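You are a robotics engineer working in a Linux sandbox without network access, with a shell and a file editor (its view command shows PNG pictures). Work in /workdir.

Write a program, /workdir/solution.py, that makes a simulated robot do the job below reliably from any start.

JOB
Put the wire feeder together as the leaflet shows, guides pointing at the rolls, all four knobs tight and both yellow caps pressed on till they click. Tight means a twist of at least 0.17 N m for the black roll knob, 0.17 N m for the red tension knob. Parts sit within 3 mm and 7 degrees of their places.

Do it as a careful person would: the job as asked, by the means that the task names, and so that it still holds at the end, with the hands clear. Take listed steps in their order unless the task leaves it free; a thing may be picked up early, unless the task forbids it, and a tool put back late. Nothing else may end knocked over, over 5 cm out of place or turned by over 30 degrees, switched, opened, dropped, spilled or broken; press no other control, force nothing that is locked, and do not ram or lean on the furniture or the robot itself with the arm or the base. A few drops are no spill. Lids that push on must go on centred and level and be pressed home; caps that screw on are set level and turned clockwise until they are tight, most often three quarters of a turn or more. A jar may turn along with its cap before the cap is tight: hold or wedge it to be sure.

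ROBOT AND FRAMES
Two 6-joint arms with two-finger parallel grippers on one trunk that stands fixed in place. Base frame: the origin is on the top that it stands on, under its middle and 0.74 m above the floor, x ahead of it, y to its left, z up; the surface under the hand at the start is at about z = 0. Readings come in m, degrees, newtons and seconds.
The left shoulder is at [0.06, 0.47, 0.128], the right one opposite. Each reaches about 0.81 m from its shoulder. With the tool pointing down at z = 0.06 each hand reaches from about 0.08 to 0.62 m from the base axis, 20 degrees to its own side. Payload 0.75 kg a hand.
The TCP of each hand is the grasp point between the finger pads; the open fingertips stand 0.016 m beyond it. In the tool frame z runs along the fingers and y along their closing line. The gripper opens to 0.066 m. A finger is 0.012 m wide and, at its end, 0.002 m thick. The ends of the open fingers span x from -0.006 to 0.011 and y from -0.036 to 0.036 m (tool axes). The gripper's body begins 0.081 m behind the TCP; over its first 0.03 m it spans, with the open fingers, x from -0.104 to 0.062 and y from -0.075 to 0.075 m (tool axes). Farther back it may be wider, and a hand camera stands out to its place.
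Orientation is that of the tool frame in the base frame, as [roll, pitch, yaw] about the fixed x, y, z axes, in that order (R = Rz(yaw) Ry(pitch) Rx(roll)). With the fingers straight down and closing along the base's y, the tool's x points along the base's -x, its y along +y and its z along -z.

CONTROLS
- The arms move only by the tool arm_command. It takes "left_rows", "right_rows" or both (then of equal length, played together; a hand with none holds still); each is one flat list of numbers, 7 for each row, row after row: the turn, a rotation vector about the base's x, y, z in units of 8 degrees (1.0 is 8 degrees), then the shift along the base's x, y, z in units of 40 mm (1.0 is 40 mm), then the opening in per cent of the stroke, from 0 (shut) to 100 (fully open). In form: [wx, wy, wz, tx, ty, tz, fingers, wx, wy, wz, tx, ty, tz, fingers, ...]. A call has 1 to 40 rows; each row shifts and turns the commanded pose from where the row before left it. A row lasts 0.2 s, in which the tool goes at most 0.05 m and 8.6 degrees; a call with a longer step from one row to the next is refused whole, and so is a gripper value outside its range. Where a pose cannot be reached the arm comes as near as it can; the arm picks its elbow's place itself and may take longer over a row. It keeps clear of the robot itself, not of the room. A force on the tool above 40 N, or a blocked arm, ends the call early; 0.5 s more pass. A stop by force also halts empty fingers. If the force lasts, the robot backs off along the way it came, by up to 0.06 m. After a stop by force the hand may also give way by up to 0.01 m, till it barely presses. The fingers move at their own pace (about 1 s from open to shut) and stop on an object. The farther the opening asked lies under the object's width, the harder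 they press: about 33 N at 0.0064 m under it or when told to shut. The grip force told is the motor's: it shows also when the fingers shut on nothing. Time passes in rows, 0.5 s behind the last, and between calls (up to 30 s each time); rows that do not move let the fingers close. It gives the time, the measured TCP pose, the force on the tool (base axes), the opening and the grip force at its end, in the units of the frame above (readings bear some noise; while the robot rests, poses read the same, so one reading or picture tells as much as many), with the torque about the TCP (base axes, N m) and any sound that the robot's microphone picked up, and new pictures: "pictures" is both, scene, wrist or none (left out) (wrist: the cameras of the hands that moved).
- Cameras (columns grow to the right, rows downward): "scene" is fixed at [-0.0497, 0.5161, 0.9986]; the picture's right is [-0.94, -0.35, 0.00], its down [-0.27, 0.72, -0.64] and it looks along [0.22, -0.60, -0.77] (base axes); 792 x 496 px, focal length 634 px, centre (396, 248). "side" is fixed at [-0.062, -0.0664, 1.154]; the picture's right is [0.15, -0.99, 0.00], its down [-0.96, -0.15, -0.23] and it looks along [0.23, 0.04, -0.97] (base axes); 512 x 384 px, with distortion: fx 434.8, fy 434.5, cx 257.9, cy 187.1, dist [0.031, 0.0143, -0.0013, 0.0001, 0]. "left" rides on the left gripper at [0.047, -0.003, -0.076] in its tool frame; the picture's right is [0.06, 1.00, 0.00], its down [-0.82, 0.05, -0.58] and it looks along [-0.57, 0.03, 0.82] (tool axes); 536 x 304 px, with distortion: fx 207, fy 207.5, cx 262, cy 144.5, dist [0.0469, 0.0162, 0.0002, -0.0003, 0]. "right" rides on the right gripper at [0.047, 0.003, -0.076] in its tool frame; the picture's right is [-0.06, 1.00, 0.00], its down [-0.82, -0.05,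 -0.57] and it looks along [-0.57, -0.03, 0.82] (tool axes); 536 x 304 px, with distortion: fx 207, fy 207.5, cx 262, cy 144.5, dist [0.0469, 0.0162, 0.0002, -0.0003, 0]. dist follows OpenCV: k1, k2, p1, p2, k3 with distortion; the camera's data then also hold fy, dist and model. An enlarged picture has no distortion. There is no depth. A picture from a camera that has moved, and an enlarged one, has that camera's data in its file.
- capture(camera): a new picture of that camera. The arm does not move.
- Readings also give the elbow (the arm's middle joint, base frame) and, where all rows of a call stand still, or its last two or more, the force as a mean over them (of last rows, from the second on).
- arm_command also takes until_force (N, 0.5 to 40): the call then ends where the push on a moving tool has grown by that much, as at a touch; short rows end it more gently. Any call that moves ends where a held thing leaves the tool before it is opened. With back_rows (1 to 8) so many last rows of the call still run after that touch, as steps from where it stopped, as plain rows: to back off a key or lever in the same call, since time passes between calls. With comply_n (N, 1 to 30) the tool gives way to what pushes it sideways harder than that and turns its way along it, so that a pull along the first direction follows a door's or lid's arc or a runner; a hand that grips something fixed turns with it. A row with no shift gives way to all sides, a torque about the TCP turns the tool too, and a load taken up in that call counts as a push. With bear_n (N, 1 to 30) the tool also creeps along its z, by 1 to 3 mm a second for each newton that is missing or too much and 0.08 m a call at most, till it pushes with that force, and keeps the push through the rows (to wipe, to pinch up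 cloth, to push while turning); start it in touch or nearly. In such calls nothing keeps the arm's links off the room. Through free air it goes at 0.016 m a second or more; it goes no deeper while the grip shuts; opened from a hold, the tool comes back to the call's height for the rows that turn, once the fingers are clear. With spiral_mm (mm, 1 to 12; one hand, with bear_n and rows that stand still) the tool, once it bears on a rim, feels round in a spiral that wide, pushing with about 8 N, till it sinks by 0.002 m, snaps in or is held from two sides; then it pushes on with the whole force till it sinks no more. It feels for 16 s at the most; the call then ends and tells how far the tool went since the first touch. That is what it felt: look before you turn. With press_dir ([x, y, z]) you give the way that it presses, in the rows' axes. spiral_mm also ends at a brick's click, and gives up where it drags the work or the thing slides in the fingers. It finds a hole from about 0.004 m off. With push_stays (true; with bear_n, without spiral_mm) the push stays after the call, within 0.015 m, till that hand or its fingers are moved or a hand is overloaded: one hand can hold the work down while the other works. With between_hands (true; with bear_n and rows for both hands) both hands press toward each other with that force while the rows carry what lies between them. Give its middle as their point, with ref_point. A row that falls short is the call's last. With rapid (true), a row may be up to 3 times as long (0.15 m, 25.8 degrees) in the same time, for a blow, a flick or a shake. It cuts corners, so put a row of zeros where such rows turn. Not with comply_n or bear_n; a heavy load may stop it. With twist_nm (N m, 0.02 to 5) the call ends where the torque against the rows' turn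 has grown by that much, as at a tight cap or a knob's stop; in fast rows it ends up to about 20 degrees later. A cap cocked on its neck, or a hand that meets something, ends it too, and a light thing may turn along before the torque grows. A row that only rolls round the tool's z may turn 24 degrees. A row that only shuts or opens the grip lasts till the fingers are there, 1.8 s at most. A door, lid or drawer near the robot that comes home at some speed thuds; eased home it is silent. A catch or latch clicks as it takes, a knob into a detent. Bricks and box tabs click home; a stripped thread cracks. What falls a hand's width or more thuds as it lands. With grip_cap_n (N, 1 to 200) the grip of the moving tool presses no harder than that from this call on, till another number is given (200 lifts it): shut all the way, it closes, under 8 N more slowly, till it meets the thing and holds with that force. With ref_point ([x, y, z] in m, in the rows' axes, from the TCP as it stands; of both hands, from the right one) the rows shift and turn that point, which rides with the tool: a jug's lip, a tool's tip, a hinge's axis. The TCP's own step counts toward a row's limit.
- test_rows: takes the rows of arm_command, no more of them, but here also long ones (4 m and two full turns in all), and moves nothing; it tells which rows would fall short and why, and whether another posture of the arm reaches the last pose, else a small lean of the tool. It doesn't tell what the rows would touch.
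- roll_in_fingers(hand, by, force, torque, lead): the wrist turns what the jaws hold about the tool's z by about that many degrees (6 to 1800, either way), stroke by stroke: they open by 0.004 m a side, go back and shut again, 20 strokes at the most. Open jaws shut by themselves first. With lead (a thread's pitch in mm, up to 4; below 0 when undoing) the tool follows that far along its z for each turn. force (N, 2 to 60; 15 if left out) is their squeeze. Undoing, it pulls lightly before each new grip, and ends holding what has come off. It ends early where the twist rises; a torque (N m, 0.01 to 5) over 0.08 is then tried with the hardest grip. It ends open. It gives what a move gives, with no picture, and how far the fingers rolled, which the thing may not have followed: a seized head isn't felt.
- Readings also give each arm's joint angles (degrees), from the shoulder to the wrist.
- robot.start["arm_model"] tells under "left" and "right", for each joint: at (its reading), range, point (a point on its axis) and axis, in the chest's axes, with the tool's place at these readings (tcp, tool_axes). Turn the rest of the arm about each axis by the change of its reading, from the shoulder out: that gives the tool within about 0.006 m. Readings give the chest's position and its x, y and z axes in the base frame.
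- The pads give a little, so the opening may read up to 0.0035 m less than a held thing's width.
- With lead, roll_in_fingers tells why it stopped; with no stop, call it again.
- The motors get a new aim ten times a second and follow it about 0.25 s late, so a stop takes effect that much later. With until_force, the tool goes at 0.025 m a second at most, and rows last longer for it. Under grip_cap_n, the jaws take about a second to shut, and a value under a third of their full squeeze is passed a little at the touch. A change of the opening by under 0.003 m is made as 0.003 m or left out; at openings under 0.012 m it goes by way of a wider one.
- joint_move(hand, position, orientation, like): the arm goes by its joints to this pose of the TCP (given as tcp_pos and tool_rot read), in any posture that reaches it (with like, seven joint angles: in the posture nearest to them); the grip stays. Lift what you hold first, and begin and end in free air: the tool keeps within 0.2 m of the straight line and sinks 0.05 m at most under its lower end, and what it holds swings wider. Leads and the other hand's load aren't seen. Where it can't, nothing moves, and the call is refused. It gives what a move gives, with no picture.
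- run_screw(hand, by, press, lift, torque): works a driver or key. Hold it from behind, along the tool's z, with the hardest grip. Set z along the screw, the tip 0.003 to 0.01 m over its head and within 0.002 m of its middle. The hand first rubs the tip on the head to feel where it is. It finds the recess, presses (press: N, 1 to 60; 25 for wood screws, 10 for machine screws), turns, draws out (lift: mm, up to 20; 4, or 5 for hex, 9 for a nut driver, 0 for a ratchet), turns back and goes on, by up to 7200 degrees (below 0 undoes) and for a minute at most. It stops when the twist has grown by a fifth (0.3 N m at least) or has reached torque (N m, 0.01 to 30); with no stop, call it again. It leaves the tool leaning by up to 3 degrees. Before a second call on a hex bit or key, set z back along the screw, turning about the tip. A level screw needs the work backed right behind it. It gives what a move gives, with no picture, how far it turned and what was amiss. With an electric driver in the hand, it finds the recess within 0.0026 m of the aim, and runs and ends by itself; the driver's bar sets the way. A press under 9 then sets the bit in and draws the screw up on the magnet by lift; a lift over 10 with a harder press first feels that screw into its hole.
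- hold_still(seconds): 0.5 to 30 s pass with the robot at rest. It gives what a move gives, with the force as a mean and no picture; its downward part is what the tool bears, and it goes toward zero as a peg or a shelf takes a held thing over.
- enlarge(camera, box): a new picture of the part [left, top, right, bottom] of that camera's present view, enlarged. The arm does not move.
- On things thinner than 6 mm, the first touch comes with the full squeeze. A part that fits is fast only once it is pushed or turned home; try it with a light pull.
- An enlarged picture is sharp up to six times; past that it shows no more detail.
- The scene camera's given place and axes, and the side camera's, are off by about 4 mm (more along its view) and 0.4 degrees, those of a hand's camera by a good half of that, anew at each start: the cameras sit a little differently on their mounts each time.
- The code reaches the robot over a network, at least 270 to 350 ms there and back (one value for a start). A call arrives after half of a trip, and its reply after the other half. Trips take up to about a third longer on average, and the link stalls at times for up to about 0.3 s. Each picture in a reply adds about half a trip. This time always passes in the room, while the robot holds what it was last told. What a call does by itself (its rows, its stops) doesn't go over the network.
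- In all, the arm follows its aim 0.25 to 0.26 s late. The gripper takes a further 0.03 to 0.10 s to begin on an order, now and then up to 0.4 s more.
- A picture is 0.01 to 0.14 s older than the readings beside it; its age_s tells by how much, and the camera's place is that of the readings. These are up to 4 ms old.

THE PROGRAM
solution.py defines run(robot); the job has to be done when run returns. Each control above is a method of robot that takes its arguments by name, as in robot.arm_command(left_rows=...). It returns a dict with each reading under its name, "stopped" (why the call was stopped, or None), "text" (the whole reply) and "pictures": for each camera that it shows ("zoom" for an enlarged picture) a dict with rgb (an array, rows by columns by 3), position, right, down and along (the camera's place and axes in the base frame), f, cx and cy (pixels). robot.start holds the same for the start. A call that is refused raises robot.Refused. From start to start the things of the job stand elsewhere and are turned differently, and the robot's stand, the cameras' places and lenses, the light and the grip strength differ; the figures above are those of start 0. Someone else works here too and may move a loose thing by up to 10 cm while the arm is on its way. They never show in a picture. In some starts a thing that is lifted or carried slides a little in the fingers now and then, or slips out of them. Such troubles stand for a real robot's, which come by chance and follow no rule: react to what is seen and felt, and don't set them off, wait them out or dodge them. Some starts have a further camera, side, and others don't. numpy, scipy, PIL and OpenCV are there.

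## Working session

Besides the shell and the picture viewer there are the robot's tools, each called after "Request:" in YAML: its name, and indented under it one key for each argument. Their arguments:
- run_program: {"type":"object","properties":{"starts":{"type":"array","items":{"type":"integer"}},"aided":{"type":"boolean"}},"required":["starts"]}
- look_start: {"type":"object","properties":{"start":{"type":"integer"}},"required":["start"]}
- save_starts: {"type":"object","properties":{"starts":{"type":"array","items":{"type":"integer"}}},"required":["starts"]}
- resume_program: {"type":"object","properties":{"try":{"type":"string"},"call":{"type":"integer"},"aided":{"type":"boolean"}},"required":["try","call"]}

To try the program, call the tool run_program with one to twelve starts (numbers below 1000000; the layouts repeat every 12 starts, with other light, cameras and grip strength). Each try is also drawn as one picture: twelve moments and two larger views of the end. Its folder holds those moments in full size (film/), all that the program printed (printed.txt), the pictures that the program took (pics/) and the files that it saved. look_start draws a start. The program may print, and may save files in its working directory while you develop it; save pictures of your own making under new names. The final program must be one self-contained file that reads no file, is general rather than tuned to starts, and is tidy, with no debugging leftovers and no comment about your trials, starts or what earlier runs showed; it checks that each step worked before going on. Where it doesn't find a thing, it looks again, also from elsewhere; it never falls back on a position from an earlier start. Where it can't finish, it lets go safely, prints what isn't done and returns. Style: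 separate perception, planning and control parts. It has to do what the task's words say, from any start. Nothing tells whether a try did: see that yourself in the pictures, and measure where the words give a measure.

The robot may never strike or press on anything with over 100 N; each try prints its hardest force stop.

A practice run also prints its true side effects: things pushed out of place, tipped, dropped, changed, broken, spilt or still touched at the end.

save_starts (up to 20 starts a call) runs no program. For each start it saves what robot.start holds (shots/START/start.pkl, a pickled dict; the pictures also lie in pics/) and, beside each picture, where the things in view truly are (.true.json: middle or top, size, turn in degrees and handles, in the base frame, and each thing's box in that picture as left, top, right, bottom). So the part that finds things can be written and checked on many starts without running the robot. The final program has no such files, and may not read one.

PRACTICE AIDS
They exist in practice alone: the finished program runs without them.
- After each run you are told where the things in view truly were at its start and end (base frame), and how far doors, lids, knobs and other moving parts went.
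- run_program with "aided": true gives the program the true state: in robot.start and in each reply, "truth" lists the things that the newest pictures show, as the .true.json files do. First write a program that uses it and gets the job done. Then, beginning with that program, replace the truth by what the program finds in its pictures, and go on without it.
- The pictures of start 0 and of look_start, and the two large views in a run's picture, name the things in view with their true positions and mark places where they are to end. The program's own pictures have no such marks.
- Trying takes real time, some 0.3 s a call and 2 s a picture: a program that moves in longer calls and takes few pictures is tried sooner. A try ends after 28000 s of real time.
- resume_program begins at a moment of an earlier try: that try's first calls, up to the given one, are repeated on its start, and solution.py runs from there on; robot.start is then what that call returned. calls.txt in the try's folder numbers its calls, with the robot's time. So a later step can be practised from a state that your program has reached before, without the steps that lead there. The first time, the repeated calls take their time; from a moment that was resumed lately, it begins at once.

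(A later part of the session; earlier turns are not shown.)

```bash
cd /workdir && cat src/10_geometry.py src/30_fit.py
```

```text
# =============================================================================
# Geometry
# =============================================================================

MM = 0.001
DEG = np.pi / 180
X, Y, Z = np.eye(3)


def turn(vector):
    """Rotation matrix of a rotation vector."""
    return cv2.Rodrigues(np.asarray(vector, float))[0]


def turn_vector(matrix):
    return Rotation.from_matrix(matrix).as_rotvec()


def frame(position=(0, 0, 0), rotation=None):
    pose = np.eye(4)
    pose[:3, 3] = position
    if rotation is not None:
        pose[:3, :3] = rotation
    return pose


def upright(position, yaw=0.0):
    return frame(position, turn(Z * yaw))


def inverse(pose):
    return frame(-pose[:3, :3].T @ pose[:3, 3], pose[:3, :3].T)


def carry(pose, points):
    """Points of a frame, given in that frame's parent."""
    return np.asarray(points) @ pose[:3, :3].T + pose[:3, 3]


def shifted(pose, shift):
    return frame(pose[:3, 3] + shift, pose[:3, :3])


def nudged(pose, step):
    """The pose turned about its own origin by step[:3] and shifted by step[3:], in its parent's axes."""
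    return frame(pose[:3, 3] + step[3:], turn(step[:3]) @ pose[:3, :3])


def step_between(start, end):
    """The step for which nudged(start, step) is end."""
    return np.r_[turn_vector(end[:3, :3] @ start[:3, :3].T), end[:3, 3] - start[:3, 3]]


def heading(vector):
    return np.arctan2(vector[1], vector[0])


def wrapped(angle, period=2 * np.pi):
    return (angle + period / 2) % period - period / 2


def unit(vectors):
    return vectors / np.maximum(np.linalg.norm(vectors, axis=-1, keepdims=True), 1e-12)


def tilt_of(pose):
    return np.arccos(np.clip(pose[2, 2], -1, 1))


def turn_onto(start, end):
    """The smallest rotation that takes one direction to another."""
    return turn(unit(np.cross(start, end)) * np.arccos(np.clip(start @ end, -1, 1)))


def turned_about(pose, point, rotation):
    return frame(point + rotation @ (pose[:3, 3] - point), rotation @ pose[:3, :3])


def line_samples(start, end, spacing):
    """Points along a straight edge, and its direction at each."""
    count = max(2, int(round(np.linalg.norm(end - start) / spacing)))
    along = (np.arange(count)[:, None] + 0.5) / count
    return start + along * (end - start), np.tile(unit(end - start), (count, 1))


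class Solid:
    """A rigid shape built from boxes and turned pieces; the building methods take millimetres.

    It keeps its edges as sample points (with direction and the normals of the two faces that
    meet there) and its volume as convex pieces (sets of planes), which hide edges behind them.
    """

    SIDES = 12

    def __init__(self, spacing=2.0):
        self.spacing = spacing * MM
        self.creases = np.zeros((0, 4, 3))
        self.cones = []
        self.planes = np.zeros((0, self.SIDES + 2, 4))
        self.corners = []
        self.balls = np.zeros((0, 4))

    def _add_creases(self, points, directions, normals_a, normals_b):
        rows = np.stack(np.broadcast_arrays(points, directions, normals_a, normals_b), axis=1)
        self.creases = np.concatenate([self.creases, rows])

    def _add_piece(self, normals, corners):
        planes = np.c_[normals, (normals @ corners.T).max(axis=1)]
        self.planes = np.concatenate([self.planes, np.resize(planes, (1,) + self.planes.shape[1:])])
        self.corners.append(corners)
        middle = corners.mean(axis=0)
        self.balls = np.vstack([self.balls, np.r_[middle, np.linalg.norm(corners - middle, axis=1).max()]])

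    def block(self, corners, edges=True):
        """A piece with six flat faces; its corners come in the order of a box's (x slowest, z fastest)."""
        grid = np.reshape(corners, (2, 2, 2, 3)) * MM
        normals = np.zeros((3, 2, 3))
        for axis, side in itertools.product(range(3), range(2)):
            face = grid.take(side, axis)
            normal = unit(np.cross(face[1, 1] - face[0, 0], face[1, 0] - face[0, 1]))
            normals[axis, side] = normal * np.sign(normal @ (face[0, 0] - grid.mean(axis=(0, 1, 2))))
        self._add_piece(normals.reshape(6, 3), grid.reshape(8, 3))
        for (i, j), side_i, side_j in itertools.product(((1, 0), (2, 0), (2, 1)), range(2), range(2)) if edges else ():
            start, end = grid.take(side_i, i).take(side_j, j)
            self._add_creases(*line_samples(start, end, self.spacing), normals[i, side_i], normals[j, side_j])
        return self

    def box(self, low, high, edges=True):
        return self.block(list(itertools.product(*zip(low, high))), edges)

    def turned(self, origin, axis, profile, edges=True, soft=()):
        """A body of revolution; the profile lists (height, radius), soft the rims that show no edge."""
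        origin, profile = np.array(origin) * MM, np.array(profile) * MM
        across = unit(np.cross(axis, Y if abs(axis[1]) < 0.9 else X))

        def spokes(count):
            angles = (np.arange(count)[:, None] + 0.5) * 2 * np.pi / count
            return np.cos(angles) * across + np.sin(angles) * np.cross(axis, across)

        slopes = [np.array([-1.0, 0.0])]
        for (h0, r0), (h1, r1) in zip(profile, profile[1:]):
            slopes.append(unit(np.array([r0 - r1, h1 - h0])))
            if h1 > h0:
                ring = spokes(self.SIDES)
                corners = np.r_[origin + h0 * axis + r0 * ring, origin + h1 * axis + r1 * ring]
                self._add_piece(np.r_[slopes[-1][0] * axis + slopes[-1][1] * ring, [axis, -axis]], corners)
                self.planes[-1, :self.SIDES, 3] -= 0.035 * max(r0, r1) * slopes[-1][1]
                if edges and h1 - h0 > 2 * MM:
                    self.cones.append((origin + h0 * axis, origin + h1 * axis, r0, r1))
        slopes.append(np.array([1.0, 0.0]))
        for i, (height, radius) in enumerate(profile if edges else ()):
            if i not in soft:
                ring = spokes(max(8, int(2 * np.pi * radius / self.spacing)))
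                normals = [s[0] * axis + s[1] * ring for s in slopes[i:i + 2]]
                self._add_creases(origin + height * axis + radius * ring, np.cross(axis, ring), *normals)
        return self

    def round_mark(self, middle, radius, normal=Z):
        """The rim of a round hole or patch in a level face."""
        count = max(10, int(2 * np.pi * radius * MM / self.spacing))
        angles = np.arange(count)[:, None] * 2 * np.pi / count
        ring = np.cos(angles) * X + np.sin(angles) * Y
        self._add_creases((middle + radius * ring) * MM, np.cross(Z, ring), normal, normal)
        return self

    def line_mark(self, start, end, normal):
        """A straight edge that shows from the side to which the normal points."""
        self._add_creases(*line_samples(np.array(start) * MM, np.array(end) * MM, self.spacing), normal, normal)
        return self

    def square_mark(self, middle, length, width, normal=Z):
        """The rim of a rectangular hole in a level face."""
        corners = middle + np.array([(1, 1, 0), (-1, 1, 0), (-1, -1, 0), (1, -1, 0)]) * (length / 2, width / 2, 0)
        for start, end in zip(corners, np.roll(corners, 1, axis=0)):
            self.line_mark(start, end, normal)
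        return self

    def edges_from(self, eye):
        """Points and directions of the edges that face an eye, and which of them are outlines."""
        points, directions, normals_a, normals_b = self.creases.transpose(1, 0, 2)
        sight = unit(eye - points)
        facing_a, facing_b = (sight * normals_a).sum(axis=1), (sight * normals_b).sum(axis=1)
        least = np.minimum(facing_a, facing_b)
        keep = (np.maximum(facing_a, facing_b) > 0.05) & ((least < 0) | (least > 0.12))
        found = [(points[keep], directions[keep], least[keep] < 0)]
        for foot, head, r0, r1 in self.cones:
            length = np.linalg.norm(head - foot)
            axis = (head - foot) / length
            height = (eye - foot) @ axis
            aside = eye - foot - height * axis
            cosine = (r0 + (r1 - r0) * height / length) / max(np.linalg.norm(aside), 1e-9)
            if abs(cosine) < 0.97:
                toward = unit(aside)
                sideways = np.sqrt(1 - cosine ** 2) * np.cross(axis, toward)
                for spoke in (cosine * toward + sideways, cosine * toward - sideways):
                    limb = line_samples(foot + r0 * spoke, head + r1 * spoke, self.spacing)
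                    found.append((*limb, np.ones(len(limb[0]), bool)))
        points, directions, outline = (np.concatenate(column) for column in zip(*found))
        seen = ~self.hides(eye, points, -0.15 * MM)
        return points[seen], directions[seen], outline[seen]

    def hides(self, eye, points, margin):
        """Which points lie, seen from the eye, in or behind this solid grown by a margin."""
        rays = points - eye
        to_balls = self.balls[:, :3] - eye
        miss = (to_balls ** 2).sum(axis=1) - (unit(rays) @ to_balls.T) ** 2
        ray, piece = np.nonzero(miss < (self.balls[:, 3] + 2 * abs(margin)) ** 2)
        room = (self.planes[..., 3] + margin - self.planes[..., :3] @ eye)[piece]
        rate = np.einsum('nkj,nj->nk', self.planes[piece, :, :3], rays[ray])
        rate[np.abs(rate) < 1e-12] = 1e-12
        enter = np.where(rate < 0, room / rate, 0.0).max(axis=1, initial=0.0)
        leave = np.where(rate > 0, room / rate, 1.0).min(axis=1, initial=1.0)
        hidden = np.zeros(len(points), bool)
        hidden[ray[enter < leave]] = True
        return hidden

    def clearance(self, points):
        """About how far each point lies outside the solid (below zero: inside)."""
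        beyond = points @ self.planes[..., :3].reshape(-1, 3).T - self.planes[..., 3].ravel()
        return beyond.reshape(len(points), len(self.planes), -1).max(axis=2).min(axis=1)

    @cached_property
    def points(self):
        return np.concatenate(self.corners)

    @cached_property
    def middle(self):
        return (self.points.min(axis=0) + self.points.max(axis=0)) / 2

    @cached_property
    def radius(self):
        return np.linalg.norm(self.points - self.middle, axis=1).max()
# =============================================================================
# Perception: pictures, and fitting shapes to their edges
# =============================================================================

class View:
    """One picture with its camera model. `pose` is the camera's place in the base frame."""

    def __init__(self, picture):
        self.rgb = np.ascontiguousarray(picture['rgb'], np.uint8)
        self.image = cv2.GaussianBlur(self.rgb.astype(np.float32), (0, 0), 0.6)
        self.focal = np.array([picture['f'], picture.get('fy', picture['f'])], float)
        self.centre = np.array([picture['cx'], picture['cy']], float) - 0.5
        self.distortion = np.array(picture.get('dist', np.zeros(5)), float)
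        axes = np.column_stack([picture[name] for name in ('right', 'down', 'along')])
        left, _, right = np.linalg.svd(axes)
        self.pose = frame(picture['position'], left @ right)
        self.size = np.array(self.rgb.shape[1::-1])
        self.free = np.ones(self.rgb.shape[:2], bool)

    def pixels(self, points):
        """Pixel places of points given in the camera's frame."""
        depth = np.maximum(points[:, 2], 1e-3)
        x, y = np.clip(points[:, 0] / depth, -3, 3), np.clip(points[:, 1] / depth, -3, 3)
        k1, k2, p1, p2, k3 = self.distortion
        r2 = x * x + y * y
        gain = 1 + r2 * (k1 + r2 * (k2 + r2 * k3))
        bent = np.stack([x * gain + 2 * p1 * x * y + p2 * (r2 + 2 * x * x),
                         y * gain + p1 * (r2 + 2 * y * y) + 2 * p2 * x * y], axis=1)
        return bent * self.focal + self.centre

    def pixels_of_base(self, points):
        return self.pixels(carry(inverse(self.pose), np.atleast_2d(points)))

    def values(self, mark, points):
        """What a map of the picture holds at points of the base frame; zero where the view doesn't show them."""
        pixels = self.pixels_of_base(points.reshape(-1, 3)).reshape(-1, points.shape[-2], 2)
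        return cv2.remap(np.float32(mark * self.free), np.float32(pixels), None, cv2.INTER_LINEAR).reshape(points.shape[:-1])

    def rays(self, pixels):
        """The sight lines through pixels, in the camera's frame."""
        matrix = np.array([[self.focal[0], 0, self.centre[0]], [0, self.focal[1], self.centre[1]], [0, 0, 1]])
        flat = cv2.undistortPoints(np.reshape(pixels, (-1, 1, 2)).astype(float), matrix, self.distortion)[:, 0]
        return np.c_[flat, np.ones(len(flat))]

    def leave_out(self, solid, camera):
        """Marks the pixels that show a solid close by as covered; the camera's pose is given in its frame."""
        columns, rows = np.meshgrid(*(np.arange(1.5, length, 4) for length in self.size))
        covered = solid.hides(camera[:3, 3], carry(camera, self.rays(np.dstack([columns, rows]))), 1.5 * MM)
        self.free &= cv2.resize(np.float32(covered.reshape(rows.shape)), tuple(self.size)) < 0.4

    def on_level(self, pixels, height):
        """Where the sight lines through pixels meet a level plane, in the base frame."""
        rays = self.rays(pixels) @ self.pose[:3, :3].T
        return self.pose[:3, 3] + rays * ((height - self.pose[2, 3]) / np.minimum(rays[:, 2:], -1e-3))

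    def shows(self, pixels, border=2):
        """Which pixel places lie in the picture and aren't covered by the fingers."""
        inside = ((pixels >= border) & (pixels <= self.size - 1 - border)).all(axis=1)
        column, row = np.round(pixels[inside]).astype(int).T
        inside[inside] = self.free[row, column]
        return inside

    @cached_property
    def edge_maps(self):
        """How clear an edge there is at each pixel (0 to 255), for each of eight directions of its normal."""
        by_column = cv2.Sobel(self.image, cv2.CV_32F, 1, 0, scale=0.25)
        by_row = cv2.Sobel(self.image, cv2.CV_32F, 0, 1, scale=0.25)
        cc, cr, rr = ((a * b).sum(axis=2) for a, b in ((by_column, by_column), (by_column, by_row), (by_row, by_row)))
        floor = cc + rr + (6.0 + 0.1 * self.image.mean(axis=2)) ** 2
        maps = []
        for angle in np.arange(8) * np.pi / 8:
            c, s = float(np.cos(angle)), float(np.sin(angle))
            clear = ((c * c * cc + 2 * c * s * cr + s * s * rr) / floor) ** 3 * self.free
            maps.append(np.uint8(255 * cv2.GaussianBlur(clear, (0, 0), 1.0)))
        return np.array(maps)

    def sample(self, pixels):
        pixels = pixels.astype(np.float32)
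        return cv2.remap(self.image, pixels[..., 0], pixels[..., 1], cv2.INTER_LINEAR, borderMode=cv2.BORDER_REPLICATE)


@dataclass
class Fit:
    """A shape's pose in a camera's frame, with how firmly the picture fixes it."""
    pose: np.ndarray
    information: np.ndarray
    support: float
    count: int


class EdgeSet:
    """The visible edge points of a solid at a pose in a view's camera frame."""

    def __init__(self, view, solid, pose, screens=()):
        points, directions, outline = solid.edges_from(inverse(pose)[:3, 3])
        in_camera = carry(pose, points)
        seen = view.shows(view.pixels(in_camera)) & (in_camera[:, 2] > 0.02)
        for other, other_pose, margin in screens:
            back = inverse(other_pose)
            seen[seen] = ~other.hides(back[:3, 3], carry(back, in_camera[seen]), margin)
        self.view, self.points, self.directions, self.outline = view, points[seen], directions[seen], outline[seen]

    def __len__(self):
        return len(self.points)

    def project(self, pose):
        """Pixel places of the points, and the edges' normals in the picture."""
        pixels = self.view.pixels(carry(pose, self.points))
        along = unit(self.view.pixels(carry(pose, self.points + 1e-4 * self.directions)) - pixels)
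        return pixels, along[:, ::-1] * (1, -1)

    def slopes(self, pose, pixels, normals):
        """How each point moves along its normal (pixels) with a small step of the pose."""
        in_camera = carry(pose, self.points)
        by_shift = np.stack([((self.view.pixels(in_camera + 1e-5 * axis) - pixels) * normals).sum(axis=1)
                             for axis in (X, Y, Z)], axis=1) / 1e-5
        return np.c_[np.cross(in_camera - pose[:3, 3], by_shift), by_shift]

    def candidates(self, pixels, normals, reach):
        """Colour edges found along each normal: their offsets (pixels) and strengths (0 to 1)."""
        offsets = np.arange(-reach - 1.5, reach + 1.6, 0.5)
        line = pixels[:, None] + offsets[:, None] * normals[:, None]
        aside = (normals[:, ::-1] * (1, -1))[:, None]
        colour = sum(self.view.sample(line + k * aside) for k in (-1.2, 0, 1.2)) / 3
        jump = np.linalg.norm(colour[:, 3:] - colour[:, :-3], axis=2)
        level = colour[:, 2:-3].mean(axis=2)
        before, peak, after = jump[:, :-2], jump[:, 1:-1], jump[:, 2:]
        places = offsets[2:-3] + 0.25 + 0.25 * np.clip((before - after) / np.minimum(before - 2 * peak + after, -1e-6), -1, 1)
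        contrast = (peak / (4.0 + 0.07 * level)) ** 2
        return places, np.where((peak > before) & (peak >= after), contrast / (1 + contrast), 0.0) ** 2


def slide_onto_edges(view, solid, pose, reach, screens=()):
    """Tries all shifts of the solid's edges across the picture: gives the best one (pixels) and its score."""
    edges = EdgeSet(view, solid, pose, screens)
    if len(edges) < 10:
        return np.zeros(2), 0.0
    pixels, normals = edges.project(pose)
    bins = np.round(np.arctan2(normals[:, 1], normals[:, 0]) * 8 / np.pi).astype(int) % 8
    reach, stride = int(reach), 1 + len(edges) // 200
    votes = np.zeros((2 * reach + 1, 2 * reach + 1), np.int32)
    for (column, row), direction in zip(np.round(pixels[::stride]).astype(int) - reach, bins[::stride]):
        patch = view.edge_maps[direction, max(row, 0):row + 2 * reach + 1, max(column, 0):column + 2 * reach + 1]
        top, left = max(-row, 0), max(-column, 0)
        votes[top:top + patch.shape[0], left:left + patch.shape[1]] += patch
    row, column = np.unravel_index(votes.argmax(), votes.shape)
    return np.array([column, row]) - reach, votes.max() / 255 / len(bins[::stride])


def match_edges(places, strengths, expected, spread):
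    """Softly pairs edge points with the candidates near them: gives offsets to go, and weights."""
    misses = places - expected[:, None]
    odds = strengths * np.exp(-0.5 * (misses / spread) ** 2)
    total = odds.sum(axis=1) + 1e-9
    return (odds * misses).sum(axis=1) / total, total / (total + 0.15)


def refine_pose(view, solid, pose, covariance, reach=5.0, screens=(), prior=None):
    """Moves a solid (pose in the camera's frame) until its edges lie on the picture's edges.

    The covariance is that of a step (see `nudged`) away from the prior pose; reach is how
    many pixels the edges may be off at first.
    """
    prior = pose if prior is None else prior
    stiffness = np.linalg.inv(covariance)
    for reach, spreads in ((reach, np.geomspace(reach / 2, 1.0, 5)), (3.0, (1.0, 0.8, 0.7, 0.6))):
        edges = EdgeSet(view, solid, pose, screens)
        if len(edges) < 10:
            return Fit(pose, np.zeros((6, 6)), 0.0, len(edges))
        pixels, normals = edges.project(pose)
        places, strengths = edges.candidates(pixels, normals, reach)
        slopes = edges.slopes(pose, pixels, normals)
        from_prior, step = step_between(prior, pose), np.zeros(6)
        for spread in np.repeat(spreads, 2):
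            misses, weights = match_edges(places, strengths, slopes @ step, spread)
            pull = slopes.T * (weights / (1.5 * spread) ** 2)
            information = pull @ slopes
            step += np.linalg.solve(information + stiffness, pull @ misses - stiffness @ (from_prior + step))
        pose = nudged(pose, step)
    near = strengths * np.exp(-0.5 * ((places - (slopes @ step)[:, None]) / 0.8) ** 2)
    return Fit(pose, information, float(near.max(axis=1).mean()), len(edges))


def locate(view, solid, pose, covariance, screens=(), guesses=1):
    """Finds a solid near an expected pose: slides several guesses onto the edges and refines the best."""
    edges = EdgeSet(view, solid, pose, screens)
    if len(edges) < 10:
        return Fit(pose, np.zeros((6, 6)), 0.0, len(edges))
    middle = edges.points.mean(axis=0, keepdims=True)
    pixel = view.pixels(carry(pose, middle))[0]
    moves = np.column_stack([view.pixels(carry(nudged(pose, 1e-5 * step), middle))[0] - pixel for step in np.eye(6)]) / 1e-5
    in_pixels = moves @ covariance @ moves.T + 0.25 * np.eye(2)
    step_per_pixel = covariance @ moves.T @ np.linalg.inv(in_pixels)
    reach = np.clip(3 * np.sqrt(in_pixels.diagonal().max()), 3, 70)
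    steps = np.random.default_rng(0).normal(size=(guesses, 6)) @ np.linalg.cholesky(covariance).T
    steps[0] = 0
    slid = []
    for step in steps:
        step = step - step_per_pixel @ moves @ step
        shift, score = slide_onto_edges(view, solid, nudged(pose, step), reach, screens)
        slid.append((score, nudged(pose, step + step_per_pixel @ shift)))
    slid.sort(key=lambda entry: -entry[0])
    starts = [start for _, start in slid[:1 + guesses // 10]] + [pose]
    fits = [refine_pose(view, solid, start, covariance, 6.0, screens, pose) for start in starts]
    return max(fits, key=lambda fit: fit.support * min(1.0, fit.count / (0.7 * len(edges))))


def in_axes(covariance, rotation):
    """The covariance of a step, for a step whose two vectors are multiplied by the rotation."""
    both = np.kron(np.eye(2), rotation)
    return both @ covariance @ both.T


def about_point(covariance, lever):
    """The covariance of a step, taken about a point that lies a lever away from its own."""
    move = np.eye(6)
    move[3:, :3] = np.cross(np.eye(3), lever).T
    return move @ covariance @ move.T


def scatter(degrees, millimetres):
    """A step's covariance from its standard deviations."""
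    return np.diag(np.r_[np.broadcast_to(degrees, 3) * DEG, np.broadcast_to(millimetres, 3) * MM] ** 2)
```

```bash
cd /workdir && cat src/35_colour.py src/40_calibration.py
```

```text
# =============================================================================
# Perception: colours, the plate and the leaflets
# =============================================================================

def ramp(value, zero, one):
    return np.clip((value - zero) / (one - zero), 0, 1)


class Colours:
    """A view's colours as seen against the table's own, which takes out light and colour cast."""

    def __init__(self, view):
        self.view = view
        red, green, blue = np.log(view.image + 6).transpose(2, 0, 1)
        tones = np.stack([red - green, blue - green, green], axis=2)
        pixels = view.pixels_of_base(TABLE_GRID)
        column, row = np.round(pixels[view.shows(pixels)]).astype(int).T
        samples = tones[row, column]
        wood = samples[(samples[:, 0] > 0.08) & (samples[:, 1] < -0.2)]
        self.table_tone = np.median(wood, axis=0) if len(wood) > 10 else np.array([0.3, -0.4, 4.6])
        self.redder, self.bluer, self.lighter = (tones - np.float32(self.table_tone)).transpose(2, 0, 1)

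    @cached_property
    def marks(self):
        """For each colour's name, how much each pixel has that colour (0 to 1)."""
        redder, bluer, lighter = self.redder, self.bluer, self.lighter
        neutral = ramp(redder, -0.42, -0.3) * ramp(redder, 0.2, 0.08) * ramp(bluer, -0.2, -0.08)
        grey, dark = neutral * ramp(bluer, 0.07, 0.18), neutral * ramp(lighter, -1.0, -1.4)
        golden = ramp(redder, 0.36, 0.24) * ramp(redder, -0.3, -0.15)
        return {'wood': ramp(np.hypot(redder, bluer), 0.22, 0.12) * ramp(lighter, -1.2, -0.8),
                'teal': ramp(redder, -0.4, -0.6) * ramp(bluer, 0.75, 0.6),
                'paper': ramp(bluer, 0.12, 0.22) * ramp(lighter, 0.0, 0.25),
                'steel': grey,
                'white': grey * ramp(lighter, -0.9, -0.5),
                'black': np.maximum(grey * ramp(lighter, 0.4, 0.0), dark),
                'blue': ramp(bluer, 0.42, 0.58) * ramp(redder, -0.1, -0.2),
                'red': ramp(redder, 0.3, 0.5) * ramp(bluer, -0.5, -0.3),
                'brass': golden * ramp(bluer, -0.1, -0.25),
                'yellow': golden * ramp(bluer, -0.25, -0.5)}


def rectangle_probes(corners):
    """Points inside and just outside a rectangle, and the weight of each (below zero outside)."""
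    origin, along, across = corners[0], corners[1] - corners[0], corners[3] - corners[0]
    size = np.linalg.norm([along, across], axis=1)
    spots = np.random.default_rng(0).uniform(-20 * MM, size + 20 * MM, (900, 2))
    depth = np.minimum(spots, size - spots).min(axis=1)
    keep = (depth < 15 * MM) | (np.arange(len(spots)) % 6 == 0)
    inside = depth[keep] > 0
    return origin + spots[keep] / size @ [along, across], np.where(inside, 1 / inside.sum(), -0.7 / (~inside).sum())


def best_placement(marks, corners, tries):
    """Where a rectangle (x, y, yaw) best covers what is marked in several views, and how well.

    marks: (view, how much each pixel has the rectangle's colour, weight). tries: places to start from.
    """
    probes, weights = rectangle_probes(corners)
    random = np.random.default_rng(0)

    def cover(places, stride):
        x, y, z = probes[::stride].T
        cos, sin = np.cos(places[:, 2:]), np.sin(places[:, 2:])
        points = np.stack(np.broadcast_arrays(places[:, :1] + cos * x - sin * y, places[:, 1:2] + sin * x + cos * y, z), axis=2)
        return sum(weight * stride * view.values(mark - 0.25, points) @ weights[::stride] for view, mark, weight in marks)

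    for spread, stride in ((30, 6), (20, 4), (10, 3), (5, 2), (2, 1)):
        best = tries[np.argsort(-cover(tries, stride))[:15]]
        tries = np.r_[best, np.repeat(best, 20, axis=0) + random.normal(size=(20 * len(best), 3)) * spread * MM * (1, 1, 6)]
    scores = cover(tries, 1)
    x, y, yaw = tries[scores.argmax()]
    return upright((x, y, 0), yaw), scores.max()


def find_plate(views):
    """The plate's rough pose, or None. Its motor tells which way round it stands."""
    marks = [Colours(view).marks for view in views]
    tries = np.random.default_rng(0).uniform((0.0, -0.6, -np.pi), (0.65, 0.3, 0), (3000, 3))
    pose, score = best_placement([(view, mark['teal'], 1.0) for view, mark in zip(views, marks)], PLATE_TOP, tries)

    def motor_seen(pose):
        return sum(view.values(mark['black'] - mark['wood'], carry(pose, MOTOR_TOP)).sum() for view, mark in zip(views, marks))

    pose = max(pose, pose @ upright((0, 15 * MM, 0), np.pi), key=motor_seen)
    return shifted(pose, PLATE_HEIGHT * Z) if score > 0.2 else None


def find_leaflets(views, weights):
    """The poses of the leaflets, which stand on the table facing the robot."""
    marks = [(view, Colours(view).marks['paper'], weight) for view, weight in zip(views, weights)]
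    tries = np.random.default_rng(0).uniform((0.33, -0.55, -125 * DEG), (0.65, 0.5, -55 * DEG), (2000, 3))
    found = []
    while len(found) < 2:
        pose, score = best_placement(marks, LEAFLET_FACE, tries)
        print('   leaflet', carry(pose, (0, .0955, 0)) / MM, heading(pose[:3, 0]) / DEG, score)  #D
        if score < 0.1:
            break
        found.append(pose)
        tries = tries[np.linalg.norm(tries[:, :2] - pose[:2, 3], axis=1) > 0.42]
    return found
# =============================================================================
# Perception: where the hand truly is
# =============================================================================

class Calibration:
    """Learns from pictures of the plate and the fingers how an arm differs from its readings.

    A Kalman filter over the joints' offsets, their sag, the camera's mount, the plate's place
    and a small rest error of the tool that holds only near the posture where it was seen.
    """

    OFFSETS, SAG, MOUNT, PLATE, REST = slice(0, 6), slice(6, 8), slice(8, 14), slice(14, 20), slice(20, 26)
    SPREAD = np.r_[np.array([0.7, 0.7, 0.7, 2.5, 2.5, 2.5]) * DEG, [0.15 * DEG] * 2,
                   [0.3 * DEG] * 3, [2.5 * MM] * 3,
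                   [0.02 * DEG] * 2, 1.5 * DEG, [10 * MM] * 2, 0.3 * MM,
                   [0.12 * DEG] * 3, [0.4 * MM] * 3]

    def __init__(self, chain, mount):
        self.chain, self.stated_mount = chain, mount
        self.begin(frame(-Z))

    def begin(self, plate):
        """Starts to learn afresh, from a rough pose of the plate."""
        self.first_plate = plate
        self.state = np.zeros(len(self.SPREAD))
        self.covariance = np.diag(self.SPREAD ** 2)
        self.last_angles = self.chain.rest

    def _nearness(self, angles):
        return np.exp(-np.linalg.norm((angles - self.last_angles) * (2, 2, 2, 2, 2, 1)))

    def tool(self, angles, state=None):
        """The tool's true pose at these readings of the joints."""
        state = self.state if state is None else state
        pose, points, _ = self.chain.place(angles)
        true = angles + state[self.OFFSETS]
        true[1:3] += state[self.SAG] * np.linalg.norm(pose[:2, 3] - points[1:3, :2], axis=1) / 0.3
        return nudged(self.chain.pose(true), self._nearness(angles) * state[self.REST])

    def mount(self, state=None):
        return nudged(self.stated_mount, (self.state if state is None else state)[self.MOUNT])

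    def plate(self, state=None):
        return nudged(self.first_plate, (self.state if state is None else state)[self.PLATE])

    def angles_for(self, pose, guess):
        """The readings at which the tool truly has this pose, or None where there are none near the guess."""
        angles, miss = self.chain.solve(pose, guess)
        for _ in range(3):
            if miss > 0.02:
                return None
            angles, miss = self.chain.solve(pose @ inverse(self.tool(angles)) @ self.chain.pose(angles), angles)
        return angles if miss < 1e-4 else None

    def _observe(self, view, solid, seen_at, screens, least_support):
        """Fits a solid whose pose in the camera's frame is seen_at(state), and learns from the fit."""
        expected = seen_at(self.state)
        slopes = np.column_stack([step_between(expected, seen_at(self.state + 1e-5 * change))
                                  for change in np.eye(len(self.state))]) / 1e-5
        noise = scatter(0.03, 0.1)
        doubt = slopes @ self.covariance @ slopes.T + noise
        guesses = 40 if doubt[:3, :3].trace() > (1.5 * DEG) ** 2 else 1
        fit = locate(view, solid, expected, 2 * doubt, screens, guesses)
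        if fit.support < least_support or fit.count < 40:
            print('   no fit', round(fit.support, 2), fit.count)  #D
            return False
        information = 0.3 * fit.information
        weight = np.linalg.solve(np.eye(6) + information @ doubt, information)
        miss = step_between(expected, fit.pose)
        print('   fit', round(fit.support, 2), fit.count, 'chi2', round(miss @ weight @ miss, 1), miss[:3] / DEG, miss[3:] / MM)  #D
        if miss @ weight @ miss > 60:
            return False
        gain = self.covariance @ slopes.T @ weight
        self.state = self.state + gain @ miss
        self.covariance = self.covariance - gain @ slopes @ self.covariance
        return True

    def see_fingers(self, view, opening):
        return self._observe(view, finger_shapes(opening), lambda state: inverse(self.mount(state)), (), 0.6)

    def see_plate(self, view, angles, screens, least_support):
        keep = np.ones(len(self.state))
        keep[self.REST] = self._nearness(angles)
        self.state, self.last_angles = self.state * keep, angles
        self.covariance = self.covariance * np.outer(keep, keep) + np.diag((1 - keep ** 2) * self.SPREAD ** 2)

        def seen_at(state):
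            return inverse(self.tool(angles, state) @ self.mount(state)) @ self.plate(state)
        return self._observe(view, PLATE, seen_at, screens, least_support)
```

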